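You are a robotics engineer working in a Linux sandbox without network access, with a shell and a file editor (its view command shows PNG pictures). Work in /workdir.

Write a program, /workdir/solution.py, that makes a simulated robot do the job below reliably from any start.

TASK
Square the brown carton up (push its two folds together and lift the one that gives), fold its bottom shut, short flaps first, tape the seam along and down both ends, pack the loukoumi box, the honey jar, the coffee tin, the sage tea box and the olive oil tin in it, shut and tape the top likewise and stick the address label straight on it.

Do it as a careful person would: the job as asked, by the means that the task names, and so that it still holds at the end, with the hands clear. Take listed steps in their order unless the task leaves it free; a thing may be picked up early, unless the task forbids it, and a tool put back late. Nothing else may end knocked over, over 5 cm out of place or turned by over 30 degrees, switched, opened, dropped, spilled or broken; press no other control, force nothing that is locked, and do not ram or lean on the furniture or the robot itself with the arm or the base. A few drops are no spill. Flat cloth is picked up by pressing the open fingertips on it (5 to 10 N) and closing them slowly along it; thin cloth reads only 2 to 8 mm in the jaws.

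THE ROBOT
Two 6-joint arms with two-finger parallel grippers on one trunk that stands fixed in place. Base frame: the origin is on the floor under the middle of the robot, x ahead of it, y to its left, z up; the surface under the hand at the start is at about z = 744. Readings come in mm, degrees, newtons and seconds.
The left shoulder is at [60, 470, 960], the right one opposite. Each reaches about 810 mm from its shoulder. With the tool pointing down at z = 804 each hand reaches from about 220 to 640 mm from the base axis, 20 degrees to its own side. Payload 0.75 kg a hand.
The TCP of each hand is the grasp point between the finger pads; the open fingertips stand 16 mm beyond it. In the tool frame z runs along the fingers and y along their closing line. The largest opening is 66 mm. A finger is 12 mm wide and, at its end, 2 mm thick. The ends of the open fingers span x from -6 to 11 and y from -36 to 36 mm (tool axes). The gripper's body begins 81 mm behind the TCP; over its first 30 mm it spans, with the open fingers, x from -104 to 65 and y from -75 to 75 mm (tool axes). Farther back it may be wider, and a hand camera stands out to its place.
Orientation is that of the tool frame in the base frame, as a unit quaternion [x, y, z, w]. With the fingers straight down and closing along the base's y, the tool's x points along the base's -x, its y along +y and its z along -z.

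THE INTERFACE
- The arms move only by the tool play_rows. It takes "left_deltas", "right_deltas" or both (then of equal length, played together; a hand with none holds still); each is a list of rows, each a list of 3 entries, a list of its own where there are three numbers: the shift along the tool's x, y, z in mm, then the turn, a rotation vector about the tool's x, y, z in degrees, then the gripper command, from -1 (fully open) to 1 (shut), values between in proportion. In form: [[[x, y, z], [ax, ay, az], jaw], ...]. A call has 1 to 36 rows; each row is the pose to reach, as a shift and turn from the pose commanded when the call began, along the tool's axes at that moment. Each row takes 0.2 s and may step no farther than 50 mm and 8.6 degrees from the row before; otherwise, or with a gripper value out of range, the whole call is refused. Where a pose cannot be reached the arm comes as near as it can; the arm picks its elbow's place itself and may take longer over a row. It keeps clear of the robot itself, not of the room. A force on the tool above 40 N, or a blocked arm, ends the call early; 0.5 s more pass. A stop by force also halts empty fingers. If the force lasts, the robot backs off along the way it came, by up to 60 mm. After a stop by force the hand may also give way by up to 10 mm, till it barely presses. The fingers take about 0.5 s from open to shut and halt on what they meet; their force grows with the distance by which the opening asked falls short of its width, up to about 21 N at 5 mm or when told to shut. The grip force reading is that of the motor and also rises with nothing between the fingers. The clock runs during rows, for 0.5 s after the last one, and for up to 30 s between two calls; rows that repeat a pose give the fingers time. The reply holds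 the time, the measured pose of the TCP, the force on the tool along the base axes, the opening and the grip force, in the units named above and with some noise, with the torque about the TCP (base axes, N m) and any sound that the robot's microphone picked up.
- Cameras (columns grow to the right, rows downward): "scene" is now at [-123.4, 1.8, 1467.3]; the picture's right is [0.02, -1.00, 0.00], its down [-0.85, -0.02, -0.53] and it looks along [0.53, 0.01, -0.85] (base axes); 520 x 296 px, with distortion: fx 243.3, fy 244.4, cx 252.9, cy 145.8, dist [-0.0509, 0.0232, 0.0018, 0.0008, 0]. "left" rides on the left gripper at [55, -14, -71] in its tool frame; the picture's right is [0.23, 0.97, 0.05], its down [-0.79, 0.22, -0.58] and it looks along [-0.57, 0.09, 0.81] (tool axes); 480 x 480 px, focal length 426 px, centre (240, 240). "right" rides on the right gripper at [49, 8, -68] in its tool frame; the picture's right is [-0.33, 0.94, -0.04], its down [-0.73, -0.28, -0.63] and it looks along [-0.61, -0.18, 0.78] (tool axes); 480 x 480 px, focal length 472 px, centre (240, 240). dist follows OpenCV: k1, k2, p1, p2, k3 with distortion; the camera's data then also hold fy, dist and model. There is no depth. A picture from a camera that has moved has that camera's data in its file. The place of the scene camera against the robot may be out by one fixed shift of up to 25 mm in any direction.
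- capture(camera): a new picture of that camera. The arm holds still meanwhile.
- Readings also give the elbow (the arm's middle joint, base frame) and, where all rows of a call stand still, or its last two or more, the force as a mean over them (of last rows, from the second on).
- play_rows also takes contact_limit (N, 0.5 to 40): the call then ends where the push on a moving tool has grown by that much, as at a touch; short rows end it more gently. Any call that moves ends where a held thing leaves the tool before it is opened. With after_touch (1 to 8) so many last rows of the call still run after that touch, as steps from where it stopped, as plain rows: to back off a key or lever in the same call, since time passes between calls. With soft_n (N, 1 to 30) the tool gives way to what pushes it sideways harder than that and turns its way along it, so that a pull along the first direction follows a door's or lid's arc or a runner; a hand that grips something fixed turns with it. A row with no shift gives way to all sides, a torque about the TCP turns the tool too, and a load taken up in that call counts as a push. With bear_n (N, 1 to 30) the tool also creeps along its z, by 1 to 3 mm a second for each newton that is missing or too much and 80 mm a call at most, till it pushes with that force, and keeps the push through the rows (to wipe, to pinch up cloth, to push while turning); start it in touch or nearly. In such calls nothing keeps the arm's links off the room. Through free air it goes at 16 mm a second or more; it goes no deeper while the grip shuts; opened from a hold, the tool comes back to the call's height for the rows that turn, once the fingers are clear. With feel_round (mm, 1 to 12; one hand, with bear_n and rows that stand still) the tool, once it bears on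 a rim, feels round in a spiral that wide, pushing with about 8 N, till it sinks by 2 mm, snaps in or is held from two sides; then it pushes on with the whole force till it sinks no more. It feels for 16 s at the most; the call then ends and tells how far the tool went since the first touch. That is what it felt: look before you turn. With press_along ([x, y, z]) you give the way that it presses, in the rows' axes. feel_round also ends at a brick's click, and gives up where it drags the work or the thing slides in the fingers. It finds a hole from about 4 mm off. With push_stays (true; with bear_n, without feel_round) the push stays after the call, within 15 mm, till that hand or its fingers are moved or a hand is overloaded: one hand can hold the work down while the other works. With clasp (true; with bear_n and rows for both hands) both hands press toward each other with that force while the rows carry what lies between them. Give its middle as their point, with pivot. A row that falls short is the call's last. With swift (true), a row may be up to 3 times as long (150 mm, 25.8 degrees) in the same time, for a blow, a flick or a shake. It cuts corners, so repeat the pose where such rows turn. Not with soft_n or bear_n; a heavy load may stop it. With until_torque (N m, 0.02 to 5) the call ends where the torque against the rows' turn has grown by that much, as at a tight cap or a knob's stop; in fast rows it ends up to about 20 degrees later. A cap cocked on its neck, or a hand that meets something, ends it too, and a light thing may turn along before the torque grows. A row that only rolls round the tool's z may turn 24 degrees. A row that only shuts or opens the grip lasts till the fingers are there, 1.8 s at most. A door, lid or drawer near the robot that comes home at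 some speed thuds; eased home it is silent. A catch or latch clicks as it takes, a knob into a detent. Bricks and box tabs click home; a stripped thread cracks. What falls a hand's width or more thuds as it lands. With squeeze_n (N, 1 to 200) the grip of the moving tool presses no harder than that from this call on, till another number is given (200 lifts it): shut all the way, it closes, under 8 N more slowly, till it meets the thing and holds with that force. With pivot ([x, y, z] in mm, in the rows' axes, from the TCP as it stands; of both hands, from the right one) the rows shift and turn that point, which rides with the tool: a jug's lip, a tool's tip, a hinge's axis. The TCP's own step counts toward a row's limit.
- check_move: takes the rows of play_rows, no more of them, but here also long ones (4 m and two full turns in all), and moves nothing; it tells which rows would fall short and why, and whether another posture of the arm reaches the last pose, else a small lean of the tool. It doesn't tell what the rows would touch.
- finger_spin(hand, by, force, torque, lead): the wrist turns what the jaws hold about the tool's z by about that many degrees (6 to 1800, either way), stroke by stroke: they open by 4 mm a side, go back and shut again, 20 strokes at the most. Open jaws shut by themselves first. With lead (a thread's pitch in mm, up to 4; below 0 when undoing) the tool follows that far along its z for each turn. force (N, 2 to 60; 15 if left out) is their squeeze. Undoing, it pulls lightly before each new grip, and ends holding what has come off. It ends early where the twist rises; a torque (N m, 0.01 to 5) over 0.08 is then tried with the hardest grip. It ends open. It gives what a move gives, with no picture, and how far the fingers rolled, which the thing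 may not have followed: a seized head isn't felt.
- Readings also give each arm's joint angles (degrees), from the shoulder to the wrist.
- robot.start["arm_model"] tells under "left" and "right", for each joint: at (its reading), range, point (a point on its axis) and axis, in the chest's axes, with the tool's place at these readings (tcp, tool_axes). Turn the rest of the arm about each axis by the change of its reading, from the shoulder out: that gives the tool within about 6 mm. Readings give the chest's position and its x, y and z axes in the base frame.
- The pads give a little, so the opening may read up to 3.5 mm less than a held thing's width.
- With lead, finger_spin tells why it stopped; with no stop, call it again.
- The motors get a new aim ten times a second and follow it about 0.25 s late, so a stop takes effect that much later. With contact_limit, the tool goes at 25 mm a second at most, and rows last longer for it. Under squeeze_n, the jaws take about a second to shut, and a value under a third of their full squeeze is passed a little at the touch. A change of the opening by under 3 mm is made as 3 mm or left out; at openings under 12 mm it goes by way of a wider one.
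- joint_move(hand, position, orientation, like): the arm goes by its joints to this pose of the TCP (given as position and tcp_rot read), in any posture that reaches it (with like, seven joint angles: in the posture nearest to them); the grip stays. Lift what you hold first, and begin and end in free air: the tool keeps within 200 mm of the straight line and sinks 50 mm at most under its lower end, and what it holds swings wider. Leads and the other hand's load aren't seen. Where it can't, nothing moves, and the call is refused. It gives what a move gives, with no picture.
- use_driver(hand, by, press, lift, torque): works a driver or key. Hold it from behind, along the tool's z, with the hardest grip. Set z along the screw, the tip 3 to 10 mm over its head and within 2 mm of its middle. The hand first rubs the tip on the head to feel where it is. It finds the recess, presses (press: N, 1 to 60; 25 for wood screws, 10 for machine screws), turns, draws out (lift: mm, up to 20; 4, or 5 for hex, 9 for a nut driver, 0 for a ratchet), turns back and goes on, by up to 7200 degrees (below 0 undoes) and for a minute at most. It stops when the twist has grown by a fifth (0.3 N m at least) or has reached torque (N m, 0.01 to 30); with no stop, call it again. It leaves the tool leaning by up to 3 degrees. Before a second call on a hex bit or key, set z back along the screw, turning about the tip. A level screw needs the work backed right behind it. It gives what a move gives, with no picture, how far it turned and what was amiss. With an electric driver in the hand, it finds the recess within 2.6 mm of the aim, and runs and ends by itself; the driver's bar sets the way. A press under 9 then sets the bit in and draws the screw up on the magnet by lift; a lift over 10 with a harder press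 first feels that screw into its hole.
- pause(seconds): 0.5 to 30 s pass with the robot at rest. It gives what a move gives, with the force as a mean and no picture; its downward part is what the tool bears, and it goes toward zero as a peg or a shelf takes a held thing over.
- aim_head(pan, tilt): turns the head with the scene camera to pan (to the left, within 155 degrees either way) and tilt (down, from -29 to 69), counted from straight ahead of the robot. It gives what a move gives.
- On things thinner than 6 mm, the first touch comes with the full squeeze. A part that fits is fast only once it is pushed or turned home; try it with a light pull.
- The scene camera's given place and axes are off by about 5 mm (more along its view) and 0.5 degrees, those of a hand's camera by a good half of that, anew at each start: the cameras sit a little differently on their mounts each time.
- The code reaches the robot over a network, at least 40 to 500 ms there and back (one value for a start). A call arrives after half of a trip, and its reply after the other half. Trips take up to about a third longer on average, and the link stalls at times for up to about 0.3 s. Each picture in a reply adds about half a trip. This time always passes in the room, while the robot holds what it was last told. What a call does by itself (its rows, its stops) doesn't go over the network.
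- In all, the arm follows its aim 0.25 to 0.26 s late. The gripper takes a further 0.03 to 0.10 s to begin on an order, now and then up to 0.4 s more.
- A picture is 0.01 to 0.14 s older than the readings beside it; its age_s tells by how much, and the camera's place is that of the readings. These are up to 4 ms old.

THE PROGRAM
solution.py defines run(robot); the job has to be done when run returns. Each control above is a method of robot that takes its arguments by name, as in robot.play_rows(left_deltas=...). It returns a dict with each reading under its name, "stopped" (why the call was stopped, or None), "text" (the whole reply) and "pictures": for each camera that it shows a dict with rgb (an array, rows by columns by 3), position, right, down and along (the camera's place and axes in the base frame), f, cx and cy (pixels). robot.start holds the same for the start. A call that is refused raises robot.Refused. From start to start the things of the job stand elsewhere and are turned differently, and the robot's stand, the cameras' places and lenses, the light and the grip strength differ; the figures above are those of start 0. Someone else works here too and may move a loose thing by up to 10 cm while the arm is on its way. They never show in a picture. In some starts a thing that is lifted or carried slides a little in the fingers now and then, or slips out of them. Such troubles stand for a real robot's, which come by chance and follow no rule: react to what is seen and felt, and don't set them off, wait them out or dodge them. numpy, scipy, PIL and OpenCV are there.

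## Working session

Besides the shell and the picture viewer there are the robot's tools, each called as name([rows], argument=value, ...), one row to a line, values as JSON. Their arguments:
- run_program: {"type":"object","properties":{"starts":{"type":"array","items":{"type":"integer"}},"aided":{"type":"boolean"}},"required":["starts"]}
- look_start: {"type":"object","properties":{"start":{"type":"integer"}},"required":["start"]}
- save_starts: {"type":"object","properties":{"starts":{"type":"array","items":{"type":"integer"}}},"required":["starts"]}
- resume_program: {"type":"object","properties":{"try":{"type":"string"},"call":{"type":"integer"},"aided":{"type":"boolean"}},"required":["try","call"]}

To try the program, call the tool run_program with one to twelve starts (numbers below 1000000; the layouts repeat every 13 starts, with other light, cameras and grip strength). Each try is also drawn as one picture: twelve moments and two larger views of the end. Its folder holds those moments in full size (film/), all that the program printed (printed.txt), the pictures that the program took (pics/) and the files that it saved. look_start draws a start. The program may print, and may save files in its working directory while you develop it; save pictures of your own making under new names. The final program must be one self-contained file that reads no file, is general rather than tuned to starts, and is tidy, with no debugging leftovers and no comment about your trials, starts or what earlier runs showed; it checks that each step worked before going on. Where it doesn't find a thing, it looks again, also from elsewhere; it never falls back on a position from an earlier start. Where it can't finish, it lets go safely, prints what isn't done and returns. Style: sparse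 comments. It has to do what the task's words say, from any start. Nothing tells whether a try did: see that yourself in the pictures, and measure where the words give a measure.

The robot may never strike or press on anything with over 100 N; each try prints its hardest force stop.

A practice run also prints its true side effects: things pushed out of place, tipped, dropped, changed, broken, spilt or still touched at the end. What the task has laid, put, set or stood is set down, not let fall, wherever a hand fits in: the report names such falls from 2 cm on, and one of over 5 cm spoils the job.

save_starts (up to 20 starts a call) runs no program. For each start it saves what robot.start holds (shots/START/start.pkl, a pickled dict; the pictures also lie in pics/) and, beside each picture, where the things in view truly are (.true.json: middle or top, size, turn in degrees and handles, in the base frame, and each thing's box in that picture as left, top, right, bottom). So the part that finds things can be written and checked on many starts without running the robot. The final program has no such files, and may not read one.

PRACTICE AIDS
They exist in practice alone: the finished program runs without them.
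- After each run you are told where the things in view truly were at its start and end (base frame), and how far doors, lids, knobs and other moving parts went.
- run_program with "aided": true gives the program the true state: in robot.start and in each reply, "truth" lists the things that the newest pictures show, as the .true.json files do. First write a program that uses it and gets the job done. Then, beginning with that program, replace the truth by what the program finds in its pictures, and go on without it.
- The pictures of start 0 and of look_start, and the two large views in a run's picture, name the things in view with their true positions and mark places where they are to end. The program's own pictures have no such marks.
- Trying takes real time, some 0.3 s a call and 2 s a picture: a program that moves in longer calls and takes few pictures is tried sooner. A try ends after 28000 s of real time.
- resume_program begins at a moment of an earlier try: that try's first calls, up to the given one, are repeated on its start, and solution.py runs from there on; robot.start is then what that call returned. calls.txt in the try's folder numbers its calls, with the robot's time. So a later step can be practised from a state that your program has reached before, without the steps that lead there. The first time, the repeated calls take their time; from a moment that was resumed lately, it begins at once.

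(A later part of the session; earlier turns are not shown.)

View /workdir/v/a.png

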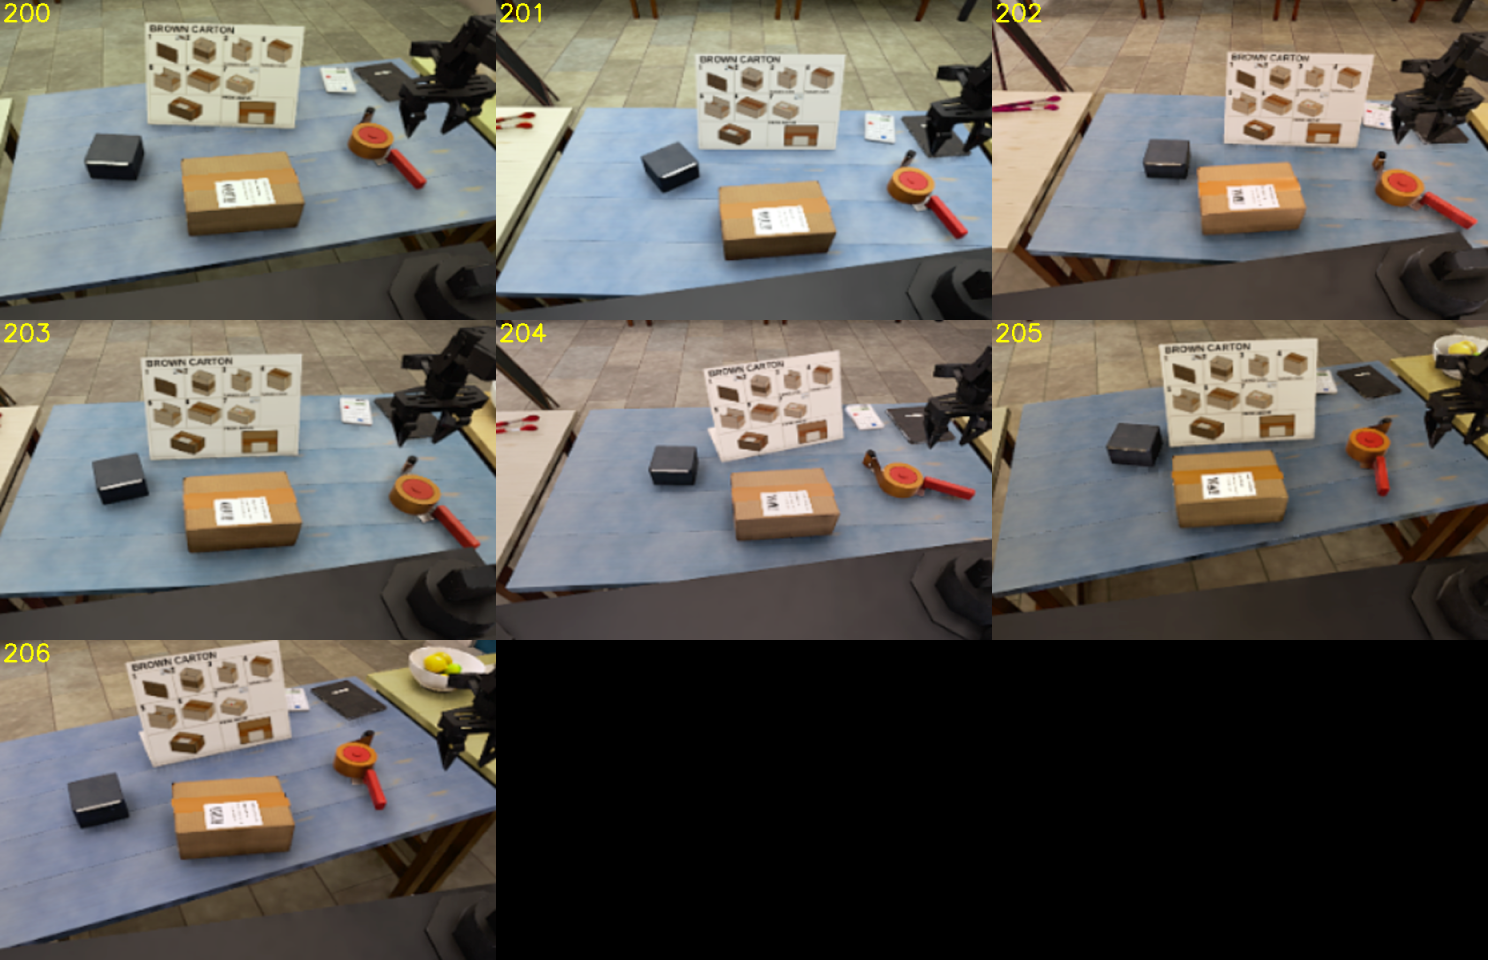

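run_program(starts=[207,208,209,210,211,212])

```text
start 207: the program ran to its end; ended at 1701 s after 715 calls; force stops 0; side effects: none; picture: runs/126_start207/film.png
truly, at the start (base frame, mm): brown carton middle [449.0, -65.0, 738.0], turned -79.0 degrees; loukoumi box middle [324.0, 170.0, 754.0], turned -137.0 degrees; brown carton inside top [405.0, -74.0, 820.0], turned -79.0 degrees; honey jar middle [502.0, 300.0, 768.0], turned -70.0 degrees; coffee tin middle [301.0, 334.0, 771.0], turned -174.0 degrees; sage tea box middle [430.0, 264.0, 772.0], turned -172.0 degrees; olive oil tin middle [426.0, 141.0, 771.0], turned 178.0 degrees; address label middle [566.0, 154.0, 812.0], turned -87.0 degrees; brown carton left bottom flap middle [355.0, -43.0, 745.0], turned to 0.0 degrees (shut 90.0, open 0.0); brown carton front bottom flap middle [359.0, -83.0, 738.0], turned to 0.0 degrees (shut 90.0, open 0.0); brown carton left wall middle [441.0, -26.0, 745.0], turned to 2.0 degrees (shut 90.0, open 0.0); brown carton left top flap middle [527.0, -9.0, 745.0], turned to 0.0 degrees (shut 90.0, open 0.0); brown carton front top flap middle [538.0, -47.0, 738.0], turned to 0.0 degrees (shut 90.0, open 0.0); brown carton back bottom flap middle [391.0, -240.0, 748.0], turned to 0.0 degrees (shut 90.0, open 0.0); brown carton back wall middle [480.0, -222.0, 748.0], turned to 178.0 degrees (shut 90.0, open 0.0); label feeder middle [592.0, 155.0, 774.0], turned -87.0 degrees
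truly, at the end (base frame, mm): address label middle [428.0, -143.0, 841.0], turned 177.0 degrees; notched rail middle [351.0, 726.0, 768.0], turned 10.0 degrees; red tape gun middle [577.0, -544.0, 765.0], turned 53.0 degrees; brown carton back top flap middle [422.0, -146.0, 839.0], turned to 90.2 degrees (shut 90.0, open 0.0); notched rail middle [371.0, 776.0, 768.0], turned 10.0 degrees; slotted rack middle [346.0, 760.0, 746.0], turned 10.0 degrees; wind shield middle [340.0, 793.0, 781.0], turned 10.0 degrees; brown carton back wall middle [381.0, -144.0, 789.0], turned to 92.4 degrees (shut 90.0, open 0.0); brown carton front top flap middle [505.0, -145.0, 839.0], turned to 90.2 degrees (shut 90.0, open 0.0)
truly, parts that move: brown carton left bottom flap turns from 90 (shut) to 0 (open) degrees: 0 at the start, 0 to 113.5 on the way, 89.9 at the end; brown carton front bottom flap turns from 90 (shut) to 0 (open) degrees: 0 at the start, -4 to 90.3 on the way, 90 at the end; brown carton left wall turns from 90 (shut) to 0 (open) degrees: 2 at the start, 2 to 100.4 on the way, 87.6 at the end; brown carton left top flap turns from 90 (shut) to 0 (open) degrees: 0 at the start, 0 to 99.6 on the way, 89.9 at the end; brown carton front top flap turns from 90 (shut) to 0 (open) degrees: 0 at the start, -0.5 to 90.3 on the way, 90.2 at the end; brown carton back bottom flap turns from 90 (shut) to 0 (open) degrees: 0 at the start, -2.7 to 90.3 on the way, 90 at the end; brown carton back wall turns from 90 (shut) to 0 (open) degrees: 178 at the start, 79.6 to 178 on the way, 92.4 at the end; brown carton back top flap turns from 90 (shut) to 0 (open) degrees: 0 at the start, -2 to 90.3 on the way, 90.2 at the end
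Once more, as a move ended early (stopped in row 13 (left hand): the held thing left the tool).
Once more, as the coffee tin has moved.

start 208: the program ran to its end; ended at 1579 s after 630 calls; force stops 0; side effects: none; picture: runs/126_start208/film.png
truly, at the start (base frame, mm): brown carton middle [462.0, -140.0, 746.0], turned -81.0 degrees; loukoumi box middle [358.0, 102.0, 761.0], turned 27.0 degrees; brown carton inside top [418.0, -147.0, 828.0], turned -81.0 degrees; honey jar middle [561.0, 271.0, 775.0], turned -93.0 degrees; coffee tin middle [426.0, 236.0, 782.0], turned 5.0 degrees; sage tea box middle [335.0, 230.0, 779.0], turned -167.0 degrees; olive oil tin middle [671.0, 144.0, 782.0], turned -80.0 degrees; address label middle [486.0, 102.0, 819.0], turned -76.0 degrees; brown carton left bottom flap middle [370.0, -115.0, 753.0], turned to 0.0 degrees (shut 90.0, open 0.0); brown carton front bottom flap middle [372.0, -155.0, 746.0], turned to 0.0 degrees (shut 90.0, open 0.0); brown carton left wall middle [456.0, -101.0, 753.0], turned to 2.0 degrees (shut 90.0, open 0.0); label feeder middle [511.0, 108.0, 782.0], turned -76.0 degrees; brown carton left top flap middle [542.0, -87.0, 753.0], turned to 0.0 degrees (shut 90.0, open 0.0); brown carton back bottom flap middle [398.0, -313.0, 756.0], turned to 0.0 degrees (shut 90.0, open 0.0); brown carton front top flap middle [552.0, -126.0, 746.0], turned to 0.0 degrees (shut 90.0, open 0.0); brown carton back wall middle [488.0, -298.0, 756.0], turned to 178.0 degrees (shut 90.0, open 0.0)
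truly, at the end (base frame, mm): address label middle [405.0, -170.0, 850.0], turned 177.0 degrees; brown carton back top flap middle [402.0, -173.0, 847.0], turned to 90.2 degrees (shut 90.0, open 0.0); notched rail middle [434.0, 683.0, 746.0], turned 3.0 degrees; notched rail middle [431.0, 742.0, 776.0], turned 3.0 degrees; brown carton back wall middle [361.0, -170.0, 797.0], turned to 92.4 degrees (shut 90.0, open 0.0); brown carton front top flap middle [484.0, -172.0, 847.0], turned to 90.2 degrees (shut 90.0, open 0.0); slotted rack middle [387.0, 761.0, 754.0], turned 2.0 degrees; wind shield middle [386.0, 796.0, 790.0], turned 2.0 degrees; red tape gun middle [620.0, -590.0, 773.0], turned 40.0 degrees; brown carton left top flap middle [450.0, -92.0, 843.0], turned to 89.9 degrees (shut 90.0, open 0.0)
truly, parts that move: brown carton left bottom flap turns from 90 (shut) to 0 (open) degrees: 0 at the start, 0 to 117.9 on the way, 89.7 at the end; brown carton front bottom flap turns from 90 (shut) to 0 (open) degrees: 0 at the start, -2.8 to 90.3 on the way, 90 at the end; brown carton left wall turns from 90 (shut) to 0 (open) degrees: 2 at the start, 2 to 105.3 on the way, 87.6 at the end; brown carton left top flap turns from 90 (shut) to 0 (open) degrees: 0 at the start, 0 to 99.9 on the way, 89.9 at the end; brown carton back bottom flap turns from 90 (shut) to 0 (open) degrees: 0 at the start, -2.9 to 90.3 on the way, 90 at the end; brown carton front top flap turns from 90 (shut) to 0 (open) degrees: 0 at the start, -0.6 to 90.3 on the way, 90.2 at the end; brown carton back wall turns from 90 (shut) to 0 (open) degrees: 178 at the start, 74.7 to 178 on the way, 92.4 at the end; brown carton back top flap turns from 90 (shut) to 0 (open) degrees: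 0 at the start, -4.3 to 90.3 on the way, 90.2 at the end

start 209: the program ran to its end; ended at 948 s after 365 calls; force stops 0; side effects: none; picture: runs/126_start209/film.png
truly, at the start (base frame, mm): brown carton middle [457.0, -129.0, 734.0], turned -91.0 degrees; loukoumi box middle [330.0, 147.0, 750.0], turned -108.0 degrees; brown carton inside top [412.0, -129.0, 816.0], turned -91.0 degrees; honey jar middle [419.0, 130.0, 764.0], turned -179.0 degrees; coffee tin middle [550.0, 115.0, 766.0], turned -69.0 degrees; sage tea box middle [400.0, 317.0, 768.0], turned -157.0 degrees; olive oil tin middle [270.0, 275.0, 766.0], turned 2.0 degrees; address label middle [519.0, 220.0, 808.0], turned -86.0 degrees; brown carton front bottom flap middle [365.0, -128.0, 734.0], turned to 0.0 degrees (shut 90.0, open 0.0); brown carton left bottom flap middle [370.0, -88.0, 741.0], turned to 0.0 degrees (shut 90.0, open 0.0); brown carton left wall middle [458.0, -89.0, 741.0], turned to 2.0 degrees (shut 90.0, open 0.0); brown carton back bottom flap middle [363.0, -288.0, 744.0], turned to 0.0 degrees (shut 90.0, open 0.0); brown carton back wall middle [454.0, -289.0, 744.0], turned to 178.0 degrees (shut 90.0, open 0.0); brown carton front top flap middle [548.0, -131.0, 734.0], turned to 0.0 degrees (shut 90.0, open 0.0); brown carton left top flap middle [545.0, -91.0, 741.0], turned to 0.0 degrees (shut 90.0, open 0.0); brown carton back top flap middle [545.0, -291.0, 744.0], turned to 0.0 degrees (shut 90.0, open 0.0)
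truly, at the end (base frame, mm): brown carton middle [335.0, -168.0, 864.0], turned -94.0 degrees; loukoumi box middle [330.0, 147.0, 750.0], turned -108.0 degrees; brown carton inside top [417.0, -173.0, 909.0], turned -94.0 degrees; honey jar middle [419.0, 130.0, 764.0], turned -179.0 degrees; coffee tin middle [550.0, 115.0, 766.0], turned -69.0 degrees; sage tea box middle [400.0, 317.0, 768.0], turned -157.0 degrees; olive oil tin middle [270.0, 275.0, 766.0], turned 2.0 degrees; address label middle [519.0, 220.0, 808.0], turned -86.0 degrees; red tape gun middle [446.0, -515.0, 782.0], turned -33.0 degrees; brown carton right top flap middle [409.0, -295.0, 777.0], turned to -0.0 degrees (shut 90.0, open 0.0); brown carton front bottom flap middle [376.0, -171.0, 914.0], turned to 90.3 degrees (shut 90.0, open 0.0); brown carton back bottom flap middle [458.0, -176.0, 914.0], turned to 90.3 degrees (shut 90.0, open 0.0); notched rail middle [350.0, 729.0, 767.0], turned -42.0 degrees; notched rail middle [375.0, 757.0, 767.0], turned -42.0 degrees; wind shield middle [401.0, 785.0, 782.0], turned -42.0 degrees; slotted rack middle [375.0, 757.0, 743.0], turned -42.0 degrees
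truly, parts that move: brown carton front bottom flap turns from 90 (shut) to 0 (open) degrees: 0 at the start, -3.8 to 90.3 on the way, 90.3 at the end; brown carton left bottom flap turns from 90 (shut) to 0 (open) degrees: 0 at the start, 0 to 117.6 on the way, 90 at the end; brown carton left wall turns from 90 (shut) to 0 (open) degrees: 2 at the start, 2 to 100.3 on the way, 89.9 at the end; brown carton back bottom flap turns from 90 (shut) to 0 (open) degrees: 0 at the start, -5.6 to 90.3 on the way, 90.3 at the end; brown carton back wall turns from 90 (shut) to 0 (open) degrees: 178 at the start, 79.7 to 178 on the way, 90.1 at the end; brown carton front top flap turns from 90 (shut) to 0 (open) degrees: 0 at the start, 0 to 6.8 on the way, 0.7 at the end; brown carton left top flap turns from 90 (shut) to 0 (open) degrees: 0 at the start, 0 to 0 on the way, -0 at the end; brown carton back top flap turns from 90 (shut) to 0 (open) degrees: 0 at the start, -0.8 to 1.2 on the way, 1.2 at the end
Once more, as a move ended early (stopped in row 11 (right hand): the held thing left the tool).
Once more, as the red tape gun is not to be seen.
Once more, as the red tape gun is not to be seen.
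Once more, as the red tape gun is not to be seen.
Once more, as the red tape gun is not to be seen.
Stopped, as the red tape gun is not to be seen. Not done: shutting and taping its bottom, taping the bottom's other end, packing, shutting and taping its top, taping the top's other end, sticking the label on straight.

start 210: the program ran to its end; ended at 1593 s after 656 calls; force stops 0; side effects: none; picture: runs/126_start210/film.png
truly, at the start (base frame, mm): brown carton middle [428.0, -193.0, 745.0], turned -77.0 degrees; loukoumi box middle [449.0, 97.0, 759.0], turned 67.0 degrees; brown carton inside top [385.0, -204.0, 827.0], turned -77.0 degrees; honey jar middle [397.0, 288.0, 777.0], turned 61.0 degrees; coffee tin middle [449.0, 226.0, 778.0], turned 116.0 degrees; sage tea box middle [521.0, 31.0, 776.0], turned -22.0 degrees; olive oil tin middle [603.0, 247.0, 778.0], turned -44.0 degrees; address label middle [540.0, 130.0, 819.0], turned -85.0 degrees; brown carton left bottom flap middle [334.0, -175.0, 752.0], turned to 0.0 degrees (shut 90.0, open 0.0); brown carton left wall middle [419.0, -154.0, 752.0], turned to 2.0 degrees (shut 90.0, open 0.0); brown carton front bottom flap middle [339.0, -215.0, 745.0], turned to 0.0 degrees (shut 90.0, open 0.0); wind shield middle [426.0, 755.0, 789.0], turned 6.0 degrees; notched rail middle [434.0, 735.0, 775.0], turned 4.0 degrees; notched rail middle [437.0, 700.0, 775.0], turned 4.0 degrees; brown carton left top flap middle [504.0, -134.0, 752.0], turned to 0.0 degrees (shut 90.0, open 0.0); slotted rack middle [429.0, 721.0, 753.0], turned 6.0 degrees
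truly, at the end (base frame, mm): brown carton middle [544.0, -174.0, 796.0], turned -93.0 degrees; address label middle [425.0, -174.0, 848.0], turned 177.0 degrees; brown carton right wall middle [456.0, -295.0, 796.0], turned to 87.6 degrees (shut 90.0, open 0.0); notched rail middle [437.0, 700.0, 775.0], turned 4.0 degrees; brown carton back top flap middle [421.0, -174.0, 846.0], turned to 90.2 degrees (shut 90.0, open 0.0); notched rail middle [434.0, 735.0, 775.0], turned 4.0 degrees; wind shield middle [426.0, 755.0, 789.0], turned 6.0 degrees; slotted rack middle [429.0, 721.0, 753.0], turned 6.0 degrees; brown carton back wall middle [380.0, -172.0, 796.0], turned to 92.4 degrees (shut 90.0, open 0.0); brown carton front top flap middle [503.0, -172.0, 846.0], turned to 90.2 degrees (shut 90.0, open 0.0); red tape gun middle [636.0, -553.0, 773.0], turned 17.0 degrees
truly, parts that move: brown carton left bottom flap turns from 90 (shut) to 0 (open) degrees: 0 at the start, 0 to 118.2 on the way, 89.7 at the end; brown carton left wall turns from 90 (shut) to 0 (open) degrees: 2 at the start, 2 to 98.7 on the way, 87.6 at the end; brown carton front bottom flap turns from 90 (shut) to 0 (open) degrees: 0 at the start, -4.1 to 90.3 on the way, 90.2 at the end; brown carton left top flap turns from 90 (shut) to 0 (open) degrees: 0 at the start, 0 to 99.7 on the way, 89.9 at the end; brown carton front top flap turns from 90 (shut) to 0 (open) degrees: 0 at the start, -1.5 to 90.3 on the way, 90.2 at the end; brown carton back bottom flap turns from 90 (shut) to 0 (open) degrees: 0 at the start, -2 to 90.3 on the way, 90 at the end; brown carton back wall turns from 90 (shut) to 0 (open) degrees: 178 at the start, 81.3 to 178 on the way, 92.4 at the end; brown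 carton back top flap turns from 90 (shut) to 0 (open) degrees: 0 at the start, -4 to 90.3 on the way, 90.2 at the end

start 211: the program ran to its end; ended at 1656 s after 645 calls; force stops 0; side effects: none; picture: runs/126_start211/film.png
truly, at the start (base frame, mm): loukoumi box middle [358.0, 63.0, 760.0], turned 173.0 degrees; brown carton inside top [393.0, -199.0, 826.0], turned -73.0 degrees; honey jar middle [461.0, 13.0, 772.0], turned -168.0 degrees; coffee tin middle [420.0, 298.0, 779.0], turned -4.0 degrees; sage tea box middle [583.0, 60.0, 778.0], turned 40.0 degrees; olive oil tin middle [387.0, 153.0, 779.0], turned -159.0 degrees; address label middle [595.0, 176.0, 817.0], turned -103.0 degrees; brown carton back wall middle [483.0, -338.0, 753.0], turned to 178.0 degrees (shut 90.0, open 0.0); brown carton back bottom flap middle [396.0, -365.0, 753.0], turned to 0.0 degrees (shut 90.0, open 0.0); brown carton front bottom flap middle [348.0, -213.0, 744.0], turned to 0.0 degrees (shut 90.0, open 0.0); brown carton left wall middle [424.0, -147.0, 751.0], turned to 2.0 degrees (shut 90.0, open 0.0); brown carton left bottom flap middle [340.0, -173.0, 751.0], turned to 0.0 degrees (shut 90.0, open 0.0); brown carton back top flap middle [571.0, -311.0, 753.0], turned to 0.0 degrees (shut 90.0, open 0.0); brown carton front top flap middle [523.0, -158.0, 744.0], turned to 0.0 degrees (shut 90.0, open 0.0); brown carton left top flap middle [507.0, -121.0, 751.0], turned to 0.0 degrees (shut 90.0, open 0.0); red tape gun middle [426.0, -562.0, 771.0], turned 40.0 degrees
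truly, at the end (base frame, mm): address label middle [360.0, -167.0, 847.0], turned 178.0 degrees; red tape gun middle [425.0, -563.0, 771.0], turned 41.0 degrees; brown carton back top flap middle [355.0, -168.0, 845.0], turned to 90.2 degrees (shut 90.0, open 0.0); brown carton front top flap middle [437.0, -172.0, 845.0], turned to 90.2 degrees (shut 90.0, open 0.0); notched rail middle [548.0, 676.0, 777.0], turned -29.0 degrees; brown carton back wall middle [314.0, -165.0, 794.0], turned to 90.1 degrees (shut 90.0, open 0.0); notched rail middle [566.0, 710.0, 777.0], turned -29.0 degrees; slotted rack middle [566.0, 710.0, 753.0], turned -29.0 degrees; brown carton left top flap middle [401.0, -89.0, 841.0], turned to 89.9 degrees (shut 90.0, open 0.0); wind shield middle [585.0, 743.0, 792.0], turned -29.0 degrees
truly, parts that move: brown carton back wall turns from 90 (shut) to 0 (open) degrees: 178 at the start, 73.7 to 178 on the way, 90.1 at the end; brown carton back bottom flap turns from 90 (shut) to 0 (open) degrees: 0 at the start, -11.3 to 90.3 on the way, 90 at the end; brown carton front bottom flap turns from 90 (shut) to 0 (open) degrees: 0 at the start, -3.5 to 90.3 on the way, 90 at the end; brown carton left wall turns from 90 (shut) to 0 (open) degrees: 2 at the start, 2 to 106.3 on the way, 89.9 at the end; brown carton left bottom flap turns from 90 (shut) to 0 (open) degrees: 0 at the start, 0 to 119.2 on the way, 89.7 at the end; brown carton back top flap turns from 90 (shut) to 0 (open) degrees: 0 at the start, -10.1 to 90.3 on the way, 90.2 at the end; brown carton front top flap turns from 90 (shut) to 0 (open) degrees: 0 at the start, -2.1 to 90.3 on the way, 90.2 at the end; brown carton left top flap turns from 90 (shut) to 0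 (open) degrees: 0 at the start, 0 to 99.4 on the way, 89.9 at the end

start 212: the program ran to its end; ended at 1605 s after 619 calls; force stops 0; side effects: none; picture: runs/126_start212/film.png
truly, at the start (base frame, mm): brown carton middle [390.0, -136.0, 732.0], turned -97.0 degrees; loukoumi box middle [420.0, 97.0, 747.0], turned -3.0 degrees; brown carton inside top [346.0, -131.0, 814.0], turned -97.0 degrees; honey jar middle [545.0, 193.0, 764.0], turned -148.0 degrees; coffee tin middle [626.0, 147.0, 769.0], turned 13.0 degrees; sage tea box middle [335.0, 221.0, 766.0], turned -85.0 degrees; olive oil tin middle [404.0, 190.0, 769.0], turned 115.0 degrees; address label middle [553.0, 41.0, 806.0], turned -103.0 degrees; brown carton left bottom flap middle [308.0, -86.0, 739.0], turned to 0.0 degrees (shut 90.0, open 0.0); brown carton front bottom flap middle [299.0, -126.0, 732.0], turned to 0.0 degrees (shut 90.0, open 0.0); brown carton left wall middle [395.0, -96.0, 739.0], turned to 2.0 degrees (shut 90.0, open 0.0); brown carton back bottom flap middle [281.0, -284.0, 742.0], turned to 0.0 degrees (shut 90.0, open 0.0); label feeder middle [578.0, 36.0, 768.0], turned -103.0 degrees; brown carton left top flap middle [482.0, -107.0, 739.0], turned to 0.0 degrees (shut 90.0, open 0.0); brown carton back wall middle [372.0, -295.0, 742.0], turned to 178.0 degrees (shut 90.0, open 0.0); brown carton front top flap middle [481.0, -147.0, 732.0], turned to 0.0 degrees (shut 90.0, open 0.0)
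truly, at the end (base frame, mm): address label middle [351.0, -173.0, 836.0], turned 177.0 degrees; red tape gun middle [401.0, -599.0, 759.0], turned 10.0 degrees; brown carton right wall middle [382.0, -298.0, 783.0], turned to 89.5 degrees (shut 90.0, open 0.0); brown carton back top flap middle [349.0, -174.0, 833.0], turned to 90.2 degrees (shut 90.0, open 0.0); brown carton front top flap middle [432.0, -178.0, 833.0], turned to 90.2 degrees (shut 90.0, open 0.0); notched rail middle [520.0, 684.0, 763.0], turned -6.0 degrees; brown carton back wall middle [309.0, -171.0, 783.0], turned to 90.5 degrees (shut 90.0, open 0.0); notched rail middle [524.0, 719.0, 763.0], turned -6.0 degrees; wind shield middle [527.0, 754.0, 777.0], turned -6.0 degrees; slotted rack middle [524.0, 719.0, 740.0], turned -6.0 degrees; brown carton left top flap middle [396.0, -95.0, 830.0], turned to 89.9 degrees (shut 90.0, open 0.0)
truly, parts that move: brown carton left bottom flap turns from 90 (shut) to 0 (open) degrees: 0 at the start, 0 to 114 on the way, 89.7 at the end; brown carton front bottom flap turns from 90 (shut) to 0 (open) degrees: 0 at the start, -4.5 to 90.3 on the way, 90 at the end; brown carton left wall turns from 90 (shut) to 0 (open) degrees: 2 at the start, 2 to 99.7 on the way, 89.5 at the end; brown carton back bottom flap turns from 90 (shut) to 0 (open) degrees: 0 at the start, -11.7 to 90.3 on the way, 90 at the end; brown carton left top flap turns from 90 (shut) to 0 (open) degrees: 0 at the start, 0 to 99.3 on the way, 89.9 at the end; brown carton back wall turns from 90 (shut) to 0 (open) degrees: 178 at the start, 80.3 to 178 on the way, 90.5 at the end; brown carton front top flap turns from 90 (shut) to 0 (open) degrees: 0 at the start, -1.6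 to 90.3 on the way, 90.2 at the end; brown carton back top flap turns from 90 (shut) to 0 (open) degrees: 0 at the start, -7.1 to 90.3 on the way, 90.2 at the end
```

View /workdir/runs/126_start209/film.png

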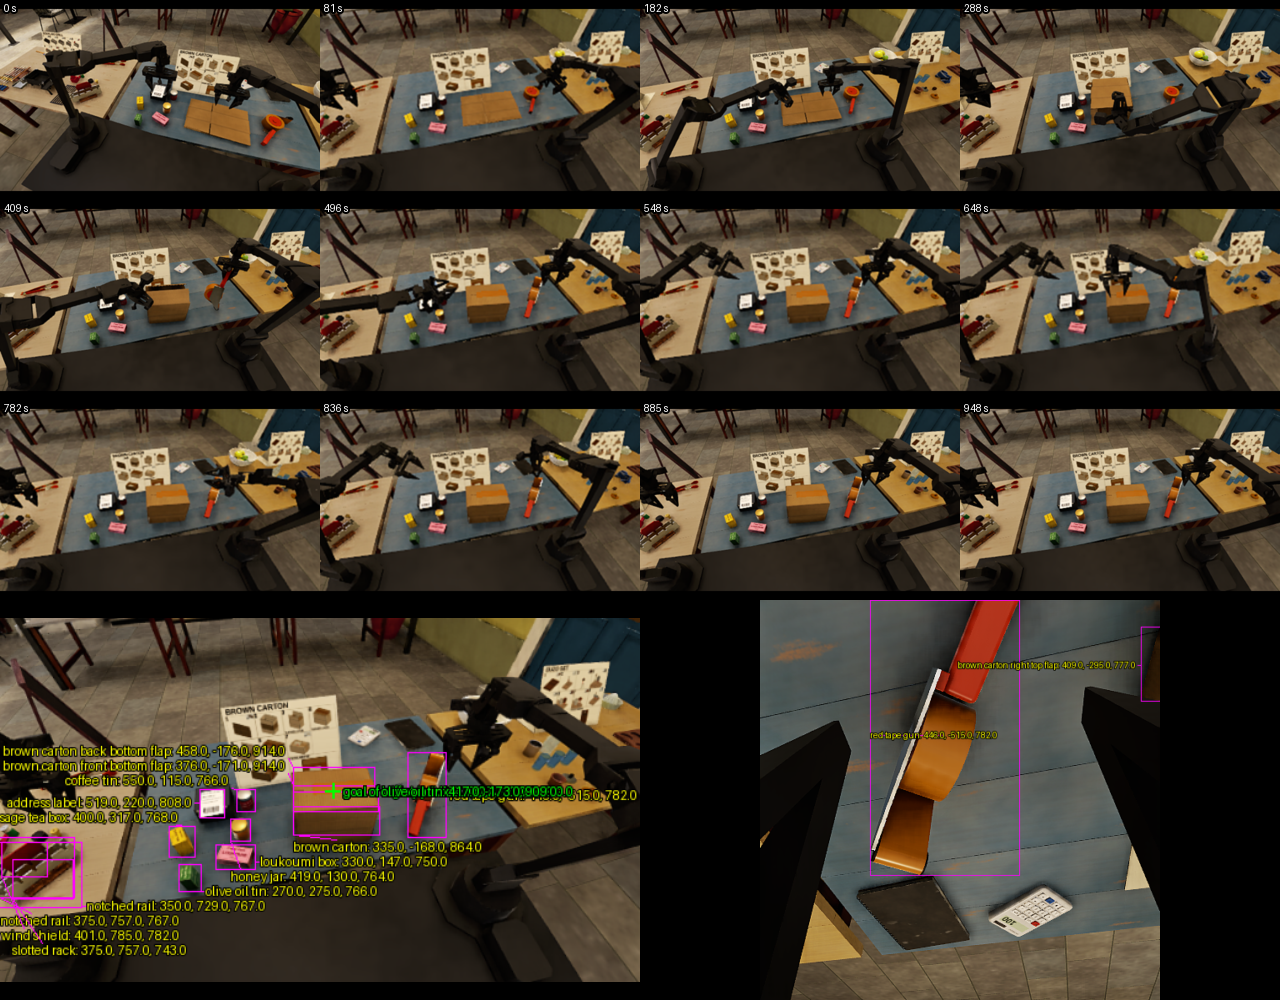

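```bash
cd /workdir && cat src/tape.py
```

```text
# ---------------------------------------------------------------- taping

class Taping(Shutting):
    def gun_path(self, inward, first, swing):
        """Up from the gun's place till it hangs from the jaws, and down; it turns in them, its nose on the table.

        The jaws cannot hold it out far, so on the way down its nose skims the table as it tilts."""
        home, (p, R) = self.things[GUN], self.gun or hanging(*USUAL_HANG)
        nose = vec(*home.p[:2], self.table) + turn_z(home.yaw) @ (HANDLE + 200 * X)
        near = inward * unit((shoulder("right") - home.p) * [1, 1, 0])
        hold, tip = vec(-186 - first / 3, 0, 8 - first / 11), (p + R @ NOSE)[[2, 0]]
        up = ((85, 0, 0, first, 0), (40, 0, 0, first, 0), (0, 0, 0, first, 0), (80, 0, 0, (first + 45) / 2, swing / 2),
              (156, 0, 0, 45, swing), (206, 0, .4, 28, swing), (246, 0, 1, 0, swing))
        down = [(norm(tip) * cosd(slant) + gap - (HANDLE + hold)[2], norm(tip) * sind(slant) - 175, share,
                 slant + heading(tip), swing)
                for slant, gap, share in ((18, 30, .6), (21, 6, .5), (30, 1, .4), (39, -3, .3))]
        return [Way(nose + turn_z(home.yaw + turn) @ (hold + vec(-draw, 0, height)) + share * near,
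                    leaning(tilt, home.yaw + turn))
                for height, draw, share, tilt, turn in (*up, *down, (95, 22, .15, (first + 50) / 2, swing / 2))]

    def take_gun(self):
        arm = self.right
        home, lying = self.see_thing(GUN), self.room.pop(GUN)
        kinds = grid((0, 50, 100, 160, -50), (45, 35, 25, 12, 0), (0, 20, -20))
        options = [self.gun_path(*kind) for kind in kinds]
        costs = np.abs(kinds - [0, 30, 0]) @ [0.02, 0.07, 0.15]
        planned, q = self.choose(arm, options, self.carton.boxes(), 66, costs)
        self.gun_hold = kinds[options.index(planned)]
        self.travel(arm, q[0], self.carton.boxes() + lying, OPEN)
        self.confirm(arm, home, 16)
        ways, self.things[GUN] = self.gun_path(*self.gun_hold), home
        self.move(arm, ways[1], step=12, free=True)
        self.move(arm, ways[2], step=10)
        self.grasp(arm, "tape gun", 22, 5)
        arm.load, arm.load_at = 2.0, vec(-40, 16, 40)
        self.move(arm, ways[3], planned[4], step=8)
        arm.load, arm.load_at = 3.5, vec(0, 16, 125)
        self.move(arm, *planned[5:7], step=12)
        self.see_gun()

    def gun_way(self, roller, lean, toward, push=NO_PUSH):
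        """The roller at this place, its axis level, the handle leaning toward a heading."""
        p, R = self.gun
        go = turn_z(toward)[:, 0]
        axis = np.cross(Z, go)
        tool = rot(axis, lean) @ np.column_stack([-Z, -go, axis]) @ R.T
        self.right.push_at = p + R @ ROLLER
        return Way(roller - tool @ self.right.push_at, tool, push=push)

    def swing_gun(self, roller, lean):
        """Brings the roller over the carton with the gun hanging all the way."""
        (p, R), aim, c = self.gun, self.right.aim, self.carton
        nose, _, axis = (aim.R @ R).T
        go = unit(np.cross(axis, Z))
        now = np.r_[aim.p + aim.R @ (p + R @ ROLLER), np.degrees(np.arctan2(-nose @ go, -nose[2])), heading(go)]
        goal = np.r_[roller, lean, now[4] + wrap(c.yaw - now[4])]
        vias = [goal + np.r_[c.R @ vec(s, 10, n), -less, 0]
                for s, n, less in product((170, 230), (0, -50, -100), (10, 25))]
        options = [[self.gun_way(g[:3], *g[3:]) for leg in ((now, via), (via, goal)) for g in np.linspace(*leg, 6)[1:]]
                   for via in vias]
        ways, _ = self.choose(self.right, options, c.boxes(), least=-8, here=True)
        self.move(self.right, *ways, step=18, turn=4, free=True)

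    def put_gun_back(self):
        arm, nearer = self.right, vec(0, 60, 120, 200)
        self.move(arm, self.gun_path(*self.gun_hold)[6], step=14, turn=4)
        with suppress(Trouble):
            self.see_gun()
        options = [self.gun_path(*self.gun_hold + by * X)[7:] for by in nearer]
        ways, _ = self.choose(arm, options, costs=0.05 * nearer, room=-np.inf, least=-np.inf, here=True)
        self.move(arm, *ways[:2], step=12, turn=3)
        arm.load, arm.load_at, rest = 2.0, vec(-40, 16, 40), self.gun_path(*self.gun_hold)[2]
        self.move(arm, *ways[2:], back(rest, 0, 2), step=8)
        arm.load, arm.push_at, arm.held, self.gun = 0.0, np.zeros(3), [], None
        self.jaws(arm, OPEN)
        self.move(arm, back(rest, 0, 100))
        self.see_thing(GUN)

    def hold_seam(self):
        c, arm = self.carton, self.left
        kinds = grid((45, 60, 68), (0, 12, 25), (0, 180))
        options = [[tip_at(c.middle + (55 + up) * Z - (90 - 33 * sind(skew)) * c.R[:, 0],
                           leaning(tilt, c.yaw + skew, roll), push=-push * Z)
                    for up, push in ((80, 0), (40, 0), (0, 4), (0, 12))] for tilt, skew, roll in kinds]
        shut = c.folded(90, 90, 90)
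        boxes = [c.boxes(), [], [], touched(shut.boxes(), 60)]
        ways = self.approach(arm, options, boxes, OPEN, costs=0.25 * kinds[:, 1], room=8, least=-2)
        self.check_carton()
        self.move(arm, *ways, step=8)
        self.carton = shut
        c = self.see_carton()
        expect(abs((arm.tip - c.middle) @ c.across) < 20, "the left hand does not hold both flaps down")

    def lay_strip(self):
        """Tape from beyond the seam's middle to its right end and down that wall."""
        self.take_gun()
        self.hold_seam()
        c, arm = self.carton, self.right
        a, top = c.R[:, 0], c.middle + 64.5 * Z
        self.swing_gun(top - 40 * a + 35 * Z, 38)
        self.see_gun()

        def way(s, z, lean, down=0, against=0):
            return self.gun_way(top + s * a + z * Z, lean, c.yaw, -down * Z - against * a)

        def roll(*steps):
            self.move(arm, *[way(*step) for step in steps], step=6, turn=4)

        leans = vec(88, 85, 82, 79)
        options = [[way(128, -1, 52), way(134, -26, lean), way(120, -60, lean)] for lean in leans]
        ways, _ = self.choose(arm, options, costs=88 - leans, mate=False, here=True)
        lean, level, wall = leans[options.index(ways)], 0, 134
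        roll((-40, 4, 38))
        for s in (-40, -40, -38, 0, 122):
            roll((s, level, 37.2 - s / 54, 7))
            level -= np.clip(1.3 * (arm.aim.p - arm.p)[2], -1, 3) * (s < 100)
        self.spy()
        roll((128, level / 2 - 1, 52, 4, 1), (137, -8, 74, 1, 1), (139, -26, lean, 1))
        for z in (-26, -28, -39, -50, -60):
            roll((wall, z, lean, 1, 6.5))
            wall -= np.clip(1.3 * (arm.aim.p - arm.p) @ a, -1, 6)
        self.debug(lean, wall, level)
        self.spy()
        roll((160, -59, lean - 5), (175, -60, 30), (235, -45, 15))
        self.move(self.left, back(self.left.aim, 0, 15), back(self.left.aim, 40, 80))
        self.put_gun_back()
        self.check_strip()

    def check_strip(self):
        c = self.carton
        self.face(self.right, c.middle + c.R @ vec(300, -200, 0), c.middle + c.R @ vec(80, -45, 0), c.boxes())
        self.see_carton()
        patches = [(range(s, s + 40, 3), [-52.5], side * np.arange(5, 11)) for s in (-20, 65) for side in (1, -1)]
        patches.append(([124], range(-33, -20, 2), range(-8, 9, 2)))
        warmth = [self.contrast(grid(s, z, n), grid(s, z, (-62, -54, -46, 46, 54, 62)), [1, -0.5, 0])
                  for s, z, n in patches]
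        self.debug(100 * vec(*warmth))
        expect(min(warmth) > 0.035, "the tape does not lie along the seam and down the end")
```

```bash
cd /workdir && cat src/dev.py e1.py e2.py mk; awk '$2>380 && $2<520' runs/126_start209/calls.txt | tr '\n' ';'
```

```text
import pickle, json, os, time, traceback, glob
np.set_printoptions(precision=1, suppress=True, linewidth=190)
LOG = open("log.txt", "w")
REC, VIEWS, TRUTH, STATES, SEEN = [], [], {}, {}, []
DEV = dict(n=0, moved=0, off=None, t0=time.time())
DRY = os.getcwd().startswith("/tmp/dry")
def log(*a): print(*a, file=LOG, flush=True)
def ff(a): return " ".join("%.0f" % k for k in np.atleast_1d(a)).replace("-0", "0")
_call, _look, _check = Rig.call, Sight.look, Rig.check
def dev_call(self, name, **kw):
    DEV["n"] += 1
    r = _call(self, name, **kw)
    for t in r.get("truth", []) if name == "capture" else []:
        TRUTH[t["name"]] = dict(t, n=DEV["n"])
    if name != "capture":
        DEV["moved"] = DEV["n"]
        REC.append(dict(n=DEV["n"], f=name, kw=kw, r={k: v for k, v in r.items() if k not in ("truth", "text")}))
        if r.get("stopped") or r.get("heard"): log(DEV["n"], "  !!", r.get("stopped") or "", r.get("heard") or "")
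    return r
def dev_check(self, reply, arms):
    for a in arms:
        log(DEV["n"], a.name[0], "p", a.p.round(), "e", a.p - a.aim.p, logm(a.R @ a.aim.R.T), "q", a.q.round(), "F", a.force.round(), "w", a.width)
        REC[-1][a.name] = dict(q=a.q, true_q=a.true_q, aim_q=a.aim_q, sent=a.sent, p=a.p, R=a.R, aim=(a.aim.p, a.aim.R, a.aim.push), trail=a.trail)
    _check(self, reply, arms)
def fresh(): return {k: t for k, t in TRUTH.items() if t["n"] >= DEV["moved"]}
def dev_look(self, arm=None):
    v = _look(self, arm)
    v.n, v.truth = DEV["n"], fresh()
    VIEWS.append(dict(vars(v), tones=None, maps={}))
    log(DEV["n"], "pic", arm.name if arm else "scene")
    return v
Rig.call, Sight.look, Rig.check = dev_call, dev_look, dev_check
NAMES = dict(front=FRONT, right=RIGHT, back=BACK, left=LEFT)
def true_carton(guess, truth=None):
    pts, flaps, opening = {}, {}, None
    for k, t in (truth or fresh()).items():
        w = k.split()
        if w[1:2] != ["carton"] or w[-1] == "inside": continue
        key = FRONT if len(w) == 2 else NAMES[w[2]] if w[3] == "wall" else (NAMES[w[2]], HEAD if w[3] == "bottom" else FOOT)
        pts[key] = mine(t["centre"])
        if isinstance(key, tuple): flaps[key] = t["now"]
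        elif key: opening = 180 - t["now"] if key == BACK else t["now"]
    if len(pts) < 3 or opening is None: return None
    B = Carton(np.zeros(3), np.eye(3), opening).but(flaps).boards()
    m, w = np.array([B[k].p for k in pts]), np.array(list(pts.values()))
    R = Rotation.align_vectors(w - w.mean(0), m - m.mean(0))[0].as_matrix()
    c = Carton(w.mean(0) - R @ m.mean(0), R, opening, {k: flaps.get(k, np.nan) for k in guess.flaps})
    return max([c, c.half_turned(), c.upended(), c.upended().half_turned()], key=lambda k: np.trace(k.R.T @ guess.R))
def mine(p):
    return vec(*p) if DEV["off"] is None else DEV["off"][0] @ p + DEV["off"][1]
def tell(c):
    if c is None: return "-"
    return f"({ff(c.middle)}) y{c.yaw:.0f} t{np.degrees(np.arccos(min(1, abs(c.R[2]).max()))):.0f} o{c.opening:.0f} H[{ff([c.flaps[w,HEAD] for w in range(4)])}]"
def diff(c, t):
    if t is None: return ""
    return f"({ff(c.middle - t.middle)}) y{c.yaw - t.yaw:.1f} o{c.opening - t.opening:.0f} H[{ff([c.flaps[w,HEAD] - t.flaps[w,HEAD] for w in range(4)])}]"
_fit = fit
def fit(models, *a, **k):
    _fit(models, *a, **k); DEV["match"] = DEV.get("match", []) + ["%.2f/%d" % (models[0].match, models[0].tries)]
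def state(g): return pickle.dumps(({k: v for k, v in vars(g).items() if k != "robot"} | dict(sights=[]), DEV["off"]))
def real(g): return not isinstance(g, Rehearsal)
def wrapped(cls, name, after=None, keep=False):
    old = getattr(cls, name)
    def new(g, *a, **k):
        if not real(g): return old(g, *a, **k)
        n = DEV["n"]
        if keep:
            STATES.setdefault(n, state(g)); log(f"== {n} {name} {' '.join(x if isinstance(x, str) else ff(x) for x in a if isinstance(x, (str, int, float, np.ndarray)))} {time.time() - DEV['t0']:.0f}s")
        else: SEEN.append((name, n, state(g), pickle.dumps(a))); DEV["match"] = []
        r = None
        try:
            r = old(g, *a, **k); return r
        except Trouble as e:
            DEV.get("last") is e or log(DEV["n"], "  TROUBLE", name, e); DEV["last"] = e; raise
        finally:
            if after: after(g, r, *a)
    setattr(cls, name, new)
def ms(): m = DEV["match"]; return " ".join(m[:1] + sorted(m[1:])[-1:])
def after_survey(g, r):
    k = [k for k in g.things if k in TRUTH]
    if len(k) > 2:
        m, w = np.array([TRUTH[n]["centre"] for n in k]), np.array([g.things[n].p for n in k])
        R = turn_z(logm(Rotation.align_vectors((w - w.mean(0)) * [1, 1, 0], (m - m.mean(0)) * [1, 1, 0])[0].as_matrix())[2])
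        DEV["off"] = R, w.mean(0) - R @ m.mean(0); log("   found", len(k), "off", ff((w - m).mean(0)), "worst", ff(np.abs(w - m @ R.T - DEV["off"][1]).max(0)), "C", diff(g.carton, true_carton(g.carton, TRUTH)))
def after_carton(g, r, *a): log("   C", DEV["n"], tell(g.carton), ms(), "err", diff(g.carton, true_carton(g.carton)))
def after_thing(g, r, name):
    t = fresh().get(name); log("   T", DEV["n"], name, r and ff(r.p), r and r.toppled and "toppled %s y%.0f" % (ff(r.size), r.yaw) or "", ms(), t and r and "err " + ff(r.p - mine(t["centre"])) + " tilt %s" % t["tilt"])
def after_confirm(g, r, arm, th, *a):
    t = fresh().get(th.name); log("   conf", DEV["n"], r is not None and ff(r), ms(), t and "true " + ff(mine(t["centre"]) - th.p))
def true_roller(g):
    t = fresh().get(GUN)
    if not t: return None
    R = g.right; c, h = R.R.T @ (mine(t['centre']) - R.p), R.R.T @ (mine(t['handles'][0]) - R.p)
    u = unit((c - h) * [1, 0, 1]); G = np.column_stack([u, Y, np.cross(u, Y)])
    return h - G @ vec(-96, -16.5, 29) + G @ ROLLER
def after_gun(g, r):
    t = true_roller(g); log("   G", DEV["n"], ff(g.gun[0] + g.gun[1] @ ROLLER), ms(), t is not None and "true " + ff(t))
def spy(g):
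    if DRY or not TRUTH or not SPY: return
    g.look(); k = true_carton(g.carton); s = tell(k); t = fresh().get(GUN)
    if g.gun and k and t:
        cc, h = mine(t['centre']), mine(t['handles'][0]); a, n = k.R[:, 0], k.R[:, 2]
        r = rot(n, -18.3) @ unit(cc - h) * 236.5 + h - k.middle - 64.5 * Z; u = rot(n, -10) @ unit(cc - h)
        s += ' roller s %.0f z %.0f o %.0f lean %.0f' % (r @ a, r[2], r @ n, np.degrees(np.arctan2(-u @ a, -u[2])))
    elif k: s += " tips " + " | ".join(ff((a.tip - k.middle) @ k.R) for a in g.arms)
    log("   spy", DEV["n"], s, "F", ff(g.left.force), "|", ff(g.right.force))
def inside(g, *a):
    if not DRY and TRUTH: g.look()
    c = true_carton(g.carton) or g.carton
    log("   in", *[f"{k[:3]}({ff(((mine(t['centre']) - c.middle) @ c.R)[[0, 2]])}) y{wrap(t['yaw'] - c.yaw, 180):.0f} t{t['tilt']:.0f} z{t['foot_top_z'][0] - g.table:.0f}" for k, t in fresh().items() if k in GOODS and norm(t["centre"] - c.middle) < 150])
Job.spy, SPY, Job.debug = spy, True, lambda g, *a: real(g) and log("   dbg", *[x if isinstance(x, str) else ff(x) for x in a])
if DRY:
    expect = lambda h, w: h or w.startswith(("missed", "the ")) or (_ for _ in ()).throw(Trouble(w))
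    for k in ("see_carton", "see_thing", "see_gun", "confirm", "check_carton", "check_thing"): setattr(Sight, k, getattr(Rehearsal, k))
    Taping.check_strip = Rehearsal.check_strip; Labelling.see_label = Rehearsal.see_label; Sight.find_carton = Rehearsal.see_carton
    def dry_survey(g):
        seed = os.environ.get("FUZZ")
        if not seed: vars(g).update(pickle.load(open(f"/workdir/cal/g{os.environ['ST']}.pkl", "rb")))
        else:
            r = np.random.default_rng(int(seed)); F = open("/workdir/cal/fuzz.txt").read().split(); f = F[int(seed) % len(F)]
            v = pickle.loads(pickle.load(open(f, "rb"))[61])[0]; w = pickle.loads(pickle.load(open(r.choice(F), "rb"))[61])[0]
            vars(g).update(v, left=w["left"], right=w["right"], arms=w["arms"])
            name = r.choice([*GOODS, *GOODS, GUN]); t = g.things[name]; del g.room[name]
            for _ in range(200):
                p = t.p + r.uniform(70, 100) * turn_z(r.uniform(0, 360))[:, 0]
                if min(g.room_at(p), distance(p, g.carton.boxes())) > min(t.size[0], 220) / 2 + 15: break
            else: p = t.p
            g.note(t.at(p, t.yaw + r.uniform(-20, 20) * (not t.round))); log("FUZZ", f.split("/")[-2], name, ff(t.p[:2]), "to", ff(p[:2]))
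            for a in g.arms: g.robot.put(a.name, *a.sent, np.insert(a.q, 2, 0).tolist())
        for a in g.arms:
            if a.sent is None: a.read(g.robot.start); a.adrift, a.sent = True, a.told
        [g.park(a) for a in g.arms]
    Sight.survey = dry_survey
else:
    for k, f in dict(see_carton=after_carton, find_carton=after_carton, see_thing=after_thing, confirm=after_confirm, see_gun=after_gun).items(): wrapped(Sight, k, f)
for k, f in dict(survey=after_survey, drag=None, unfold=None, lock=None, stand_up=None, lay_over=None, slide=None, pack=inside, bring_near=None, stand_again=None, draw_out=None, fold_left_flap=None,
                 fold_flaps=None, square_up=None, at_best_spot=None, shut=None, tape_other_end=None, fill=None, address=None, lay_strip=None, take_label=None, lay_label=None, seek=None, let_go=None).items(): wrapped(Job, k, f, True)
_choose, _travel = Planner.choose, Planner.travel
def dev_choose(self, arm, options, *a, **k):
    w, q = _choose(self, arm, options, *a, **k); z = w[-1].R[:, 2]
    if real(self): DEV[tuple(q[0])] = ("   chose", arm.name[0], options.index(w), "of", len(options), "score %.1f gap %.1f" % self.rating, "tilt %.0f toward %.0f" % (np.degrees(np.arccos(min(1, -z[2]))), heading(z)), q[-1].round())
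    return w, q
def dev_travel(self, arm, goal, *a, **k):
    if tuple(goal) in DEV: log(*DEV.pop(tuple(goal)))
    _travel(self, arm, goal, *a, **k)
Planner.choose, Planner.travel = dev_choose, dev_travel
_play = Rig.play
def dev_play(self, rows, options):
    n = DEV.get("slow")
    if not n or sys._getframe(1).f_code.co_name == "travel": return _play(self, rows, options)
    for k in range(0, len(next(iter(rows.values()))) - 1, n):
        _play(self, {a: r[k:k + n + 1] for a, r in rows.items()}, options); spy(self)
        for a in DEV.get("cams", ""): self.look(self.left if a == "l" else self.right)
Rig.play = dev_play
import sys, types
for _k in (Arm, Way, Box, Carton, Thing, Cameras):
    _k.__module__ = "off"; setattr(sys.modules.setdefault("off", types.ModuleType("off")), _k.__name__, _k)
def restore(robot, run, call):
    d = glob.glob(f"/workdir/runs/{run}")[0]; g = Job.__new__(Job)
    STATES.update({k: v for k, v in pickle.load(open(d + "/states.pkl", "rb")).items() if k <= call})
    v, DEV["off"] = pickle.loads(STATES[call]); vars(g).update(v, robot=robot); DEV["n"] = DEV["moved"] = call
    for a in g.arms:
        if DRY: robot.put(a.name, *a.sent, np.insert(a.q, 2, 0).tolist())
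        else: a.read(robot.start)
        if a.sent is None: a.adrift, a.sent = True, a.told
    if "tints" not in v: g.tints = {h: (b, np.zeros(3, np.float32)) for h, b in g.blue.items()}
    TRUTH["x"] = dict(n=-1)
    return g
print = lambda *a, _p=print, **k: _p(*a, **k) if k else log(DEV["n"], "  PRINT", *a)
def run(robot):
    try:
        g = main(robot)
        STATES[DEV["n"]] = state(g); log(f"== {DEV['n']} end {time.time() - DEV['t0']:.0f}s")
    except Exception:
        e = traceback.format_exc().split("\n"); log("FAIL " + " > ".join(k for k in (l.split(" in ")[-1] for l in e if l.startswith("  File")) if k not in "run main <lambda> new at_best_spot dev_play dev_check move_both <genexpr> dev_choose dev_travel".split()), e[-2])
    for k, v in dict(rec=REC, views=VIEWS, states=STATES, seen=SEEN).items(): pickle.dump(v, open(k + ".pkl", "wb"))
def main(robot):
    g=Job(robot);g.find_things()
    for f in PH: f(g)
    return g
def main(robot):
    g=restore(robot,'121_start169',266)
    for a in g.arms:
        a.aim,a.aim_q,a.adrift,a.sent=Way(a.p,a.R,a.aim.jaw),a.true_q,True,a.told
    g.gun_hold=grid((0, 50, 100, 160, -50), (45, 35, 25, 12, 0), (0, 20, -20))[18]
    DEV['slow']=6;DEV['cams']='r'
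    g.put_gun_back()
    return g
#!/bin/bash
cd /workdir; cat src/{kin,calib,motion,plan,carton,fit,sight,square,turn,pack,shut,tape,label,job,dev}.py ph.py "$@" > solution.py; python3 -m py_compile solution.py
147 382.7 s play_rows;148 382.9 s capture;149 390.1 s play_rows;150 390.3 s capture;151 390.6 s capture;152 391.1 s capture;153 395.1 s play_rows;154 395.3 s capture;155 395.6 s capture;156 397.3 s play_rows;157 398.9 s play_rows;158 401.4 s play_rows;159 406.1 s play_rows;160 408.8 s play_rows;161 409.0 s capture;162 409.4 s capture;163 415.7 s play_rows;164 415.9 s capture;165 419.6 s play_rows;166 419.8 s capture;167 420.1 s capture;168 426.3 s play_rows;169 426.6 s capture;170 426.9 s capture;171 429.0 s play_rows;172 430.3 s play_rows;173 431.2 s play_rows;174 432.1 s play_rows;175 434.1 s play_rows;176 438.6 s play_rows;177 446.6 s play_rows;178 448.7 s play_rows;179 450.0 s play_rows;180 450.9 s play_rows;181 452.0 s play_rows;182 453.1 s play_rows;183 454.3 s play_rows;184 462.2 s play_rows;185 464.3 s play_rows;186 466.6 s play_rows;187 469.3 s play_rows;188 469.5 s capture;189 469.8 s capture;190 473.4 s play_rows;191 474.3 s joint_move;192 475.6 s play_rows;193 476.6 s joint_move;194 478.1 s play_rows;195 483.5 s play_rows;196 486.0 s play_rows;197 492.1 s play_rows;198 496.0 s play_rows;199 496.2 s capture;200 502.7 s play_rows;201 502.9 s capture;202 509.2 s play_rows;203 513.0 s play_rows;204 519.0 s play_rows;205 519.2 s capture;
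```

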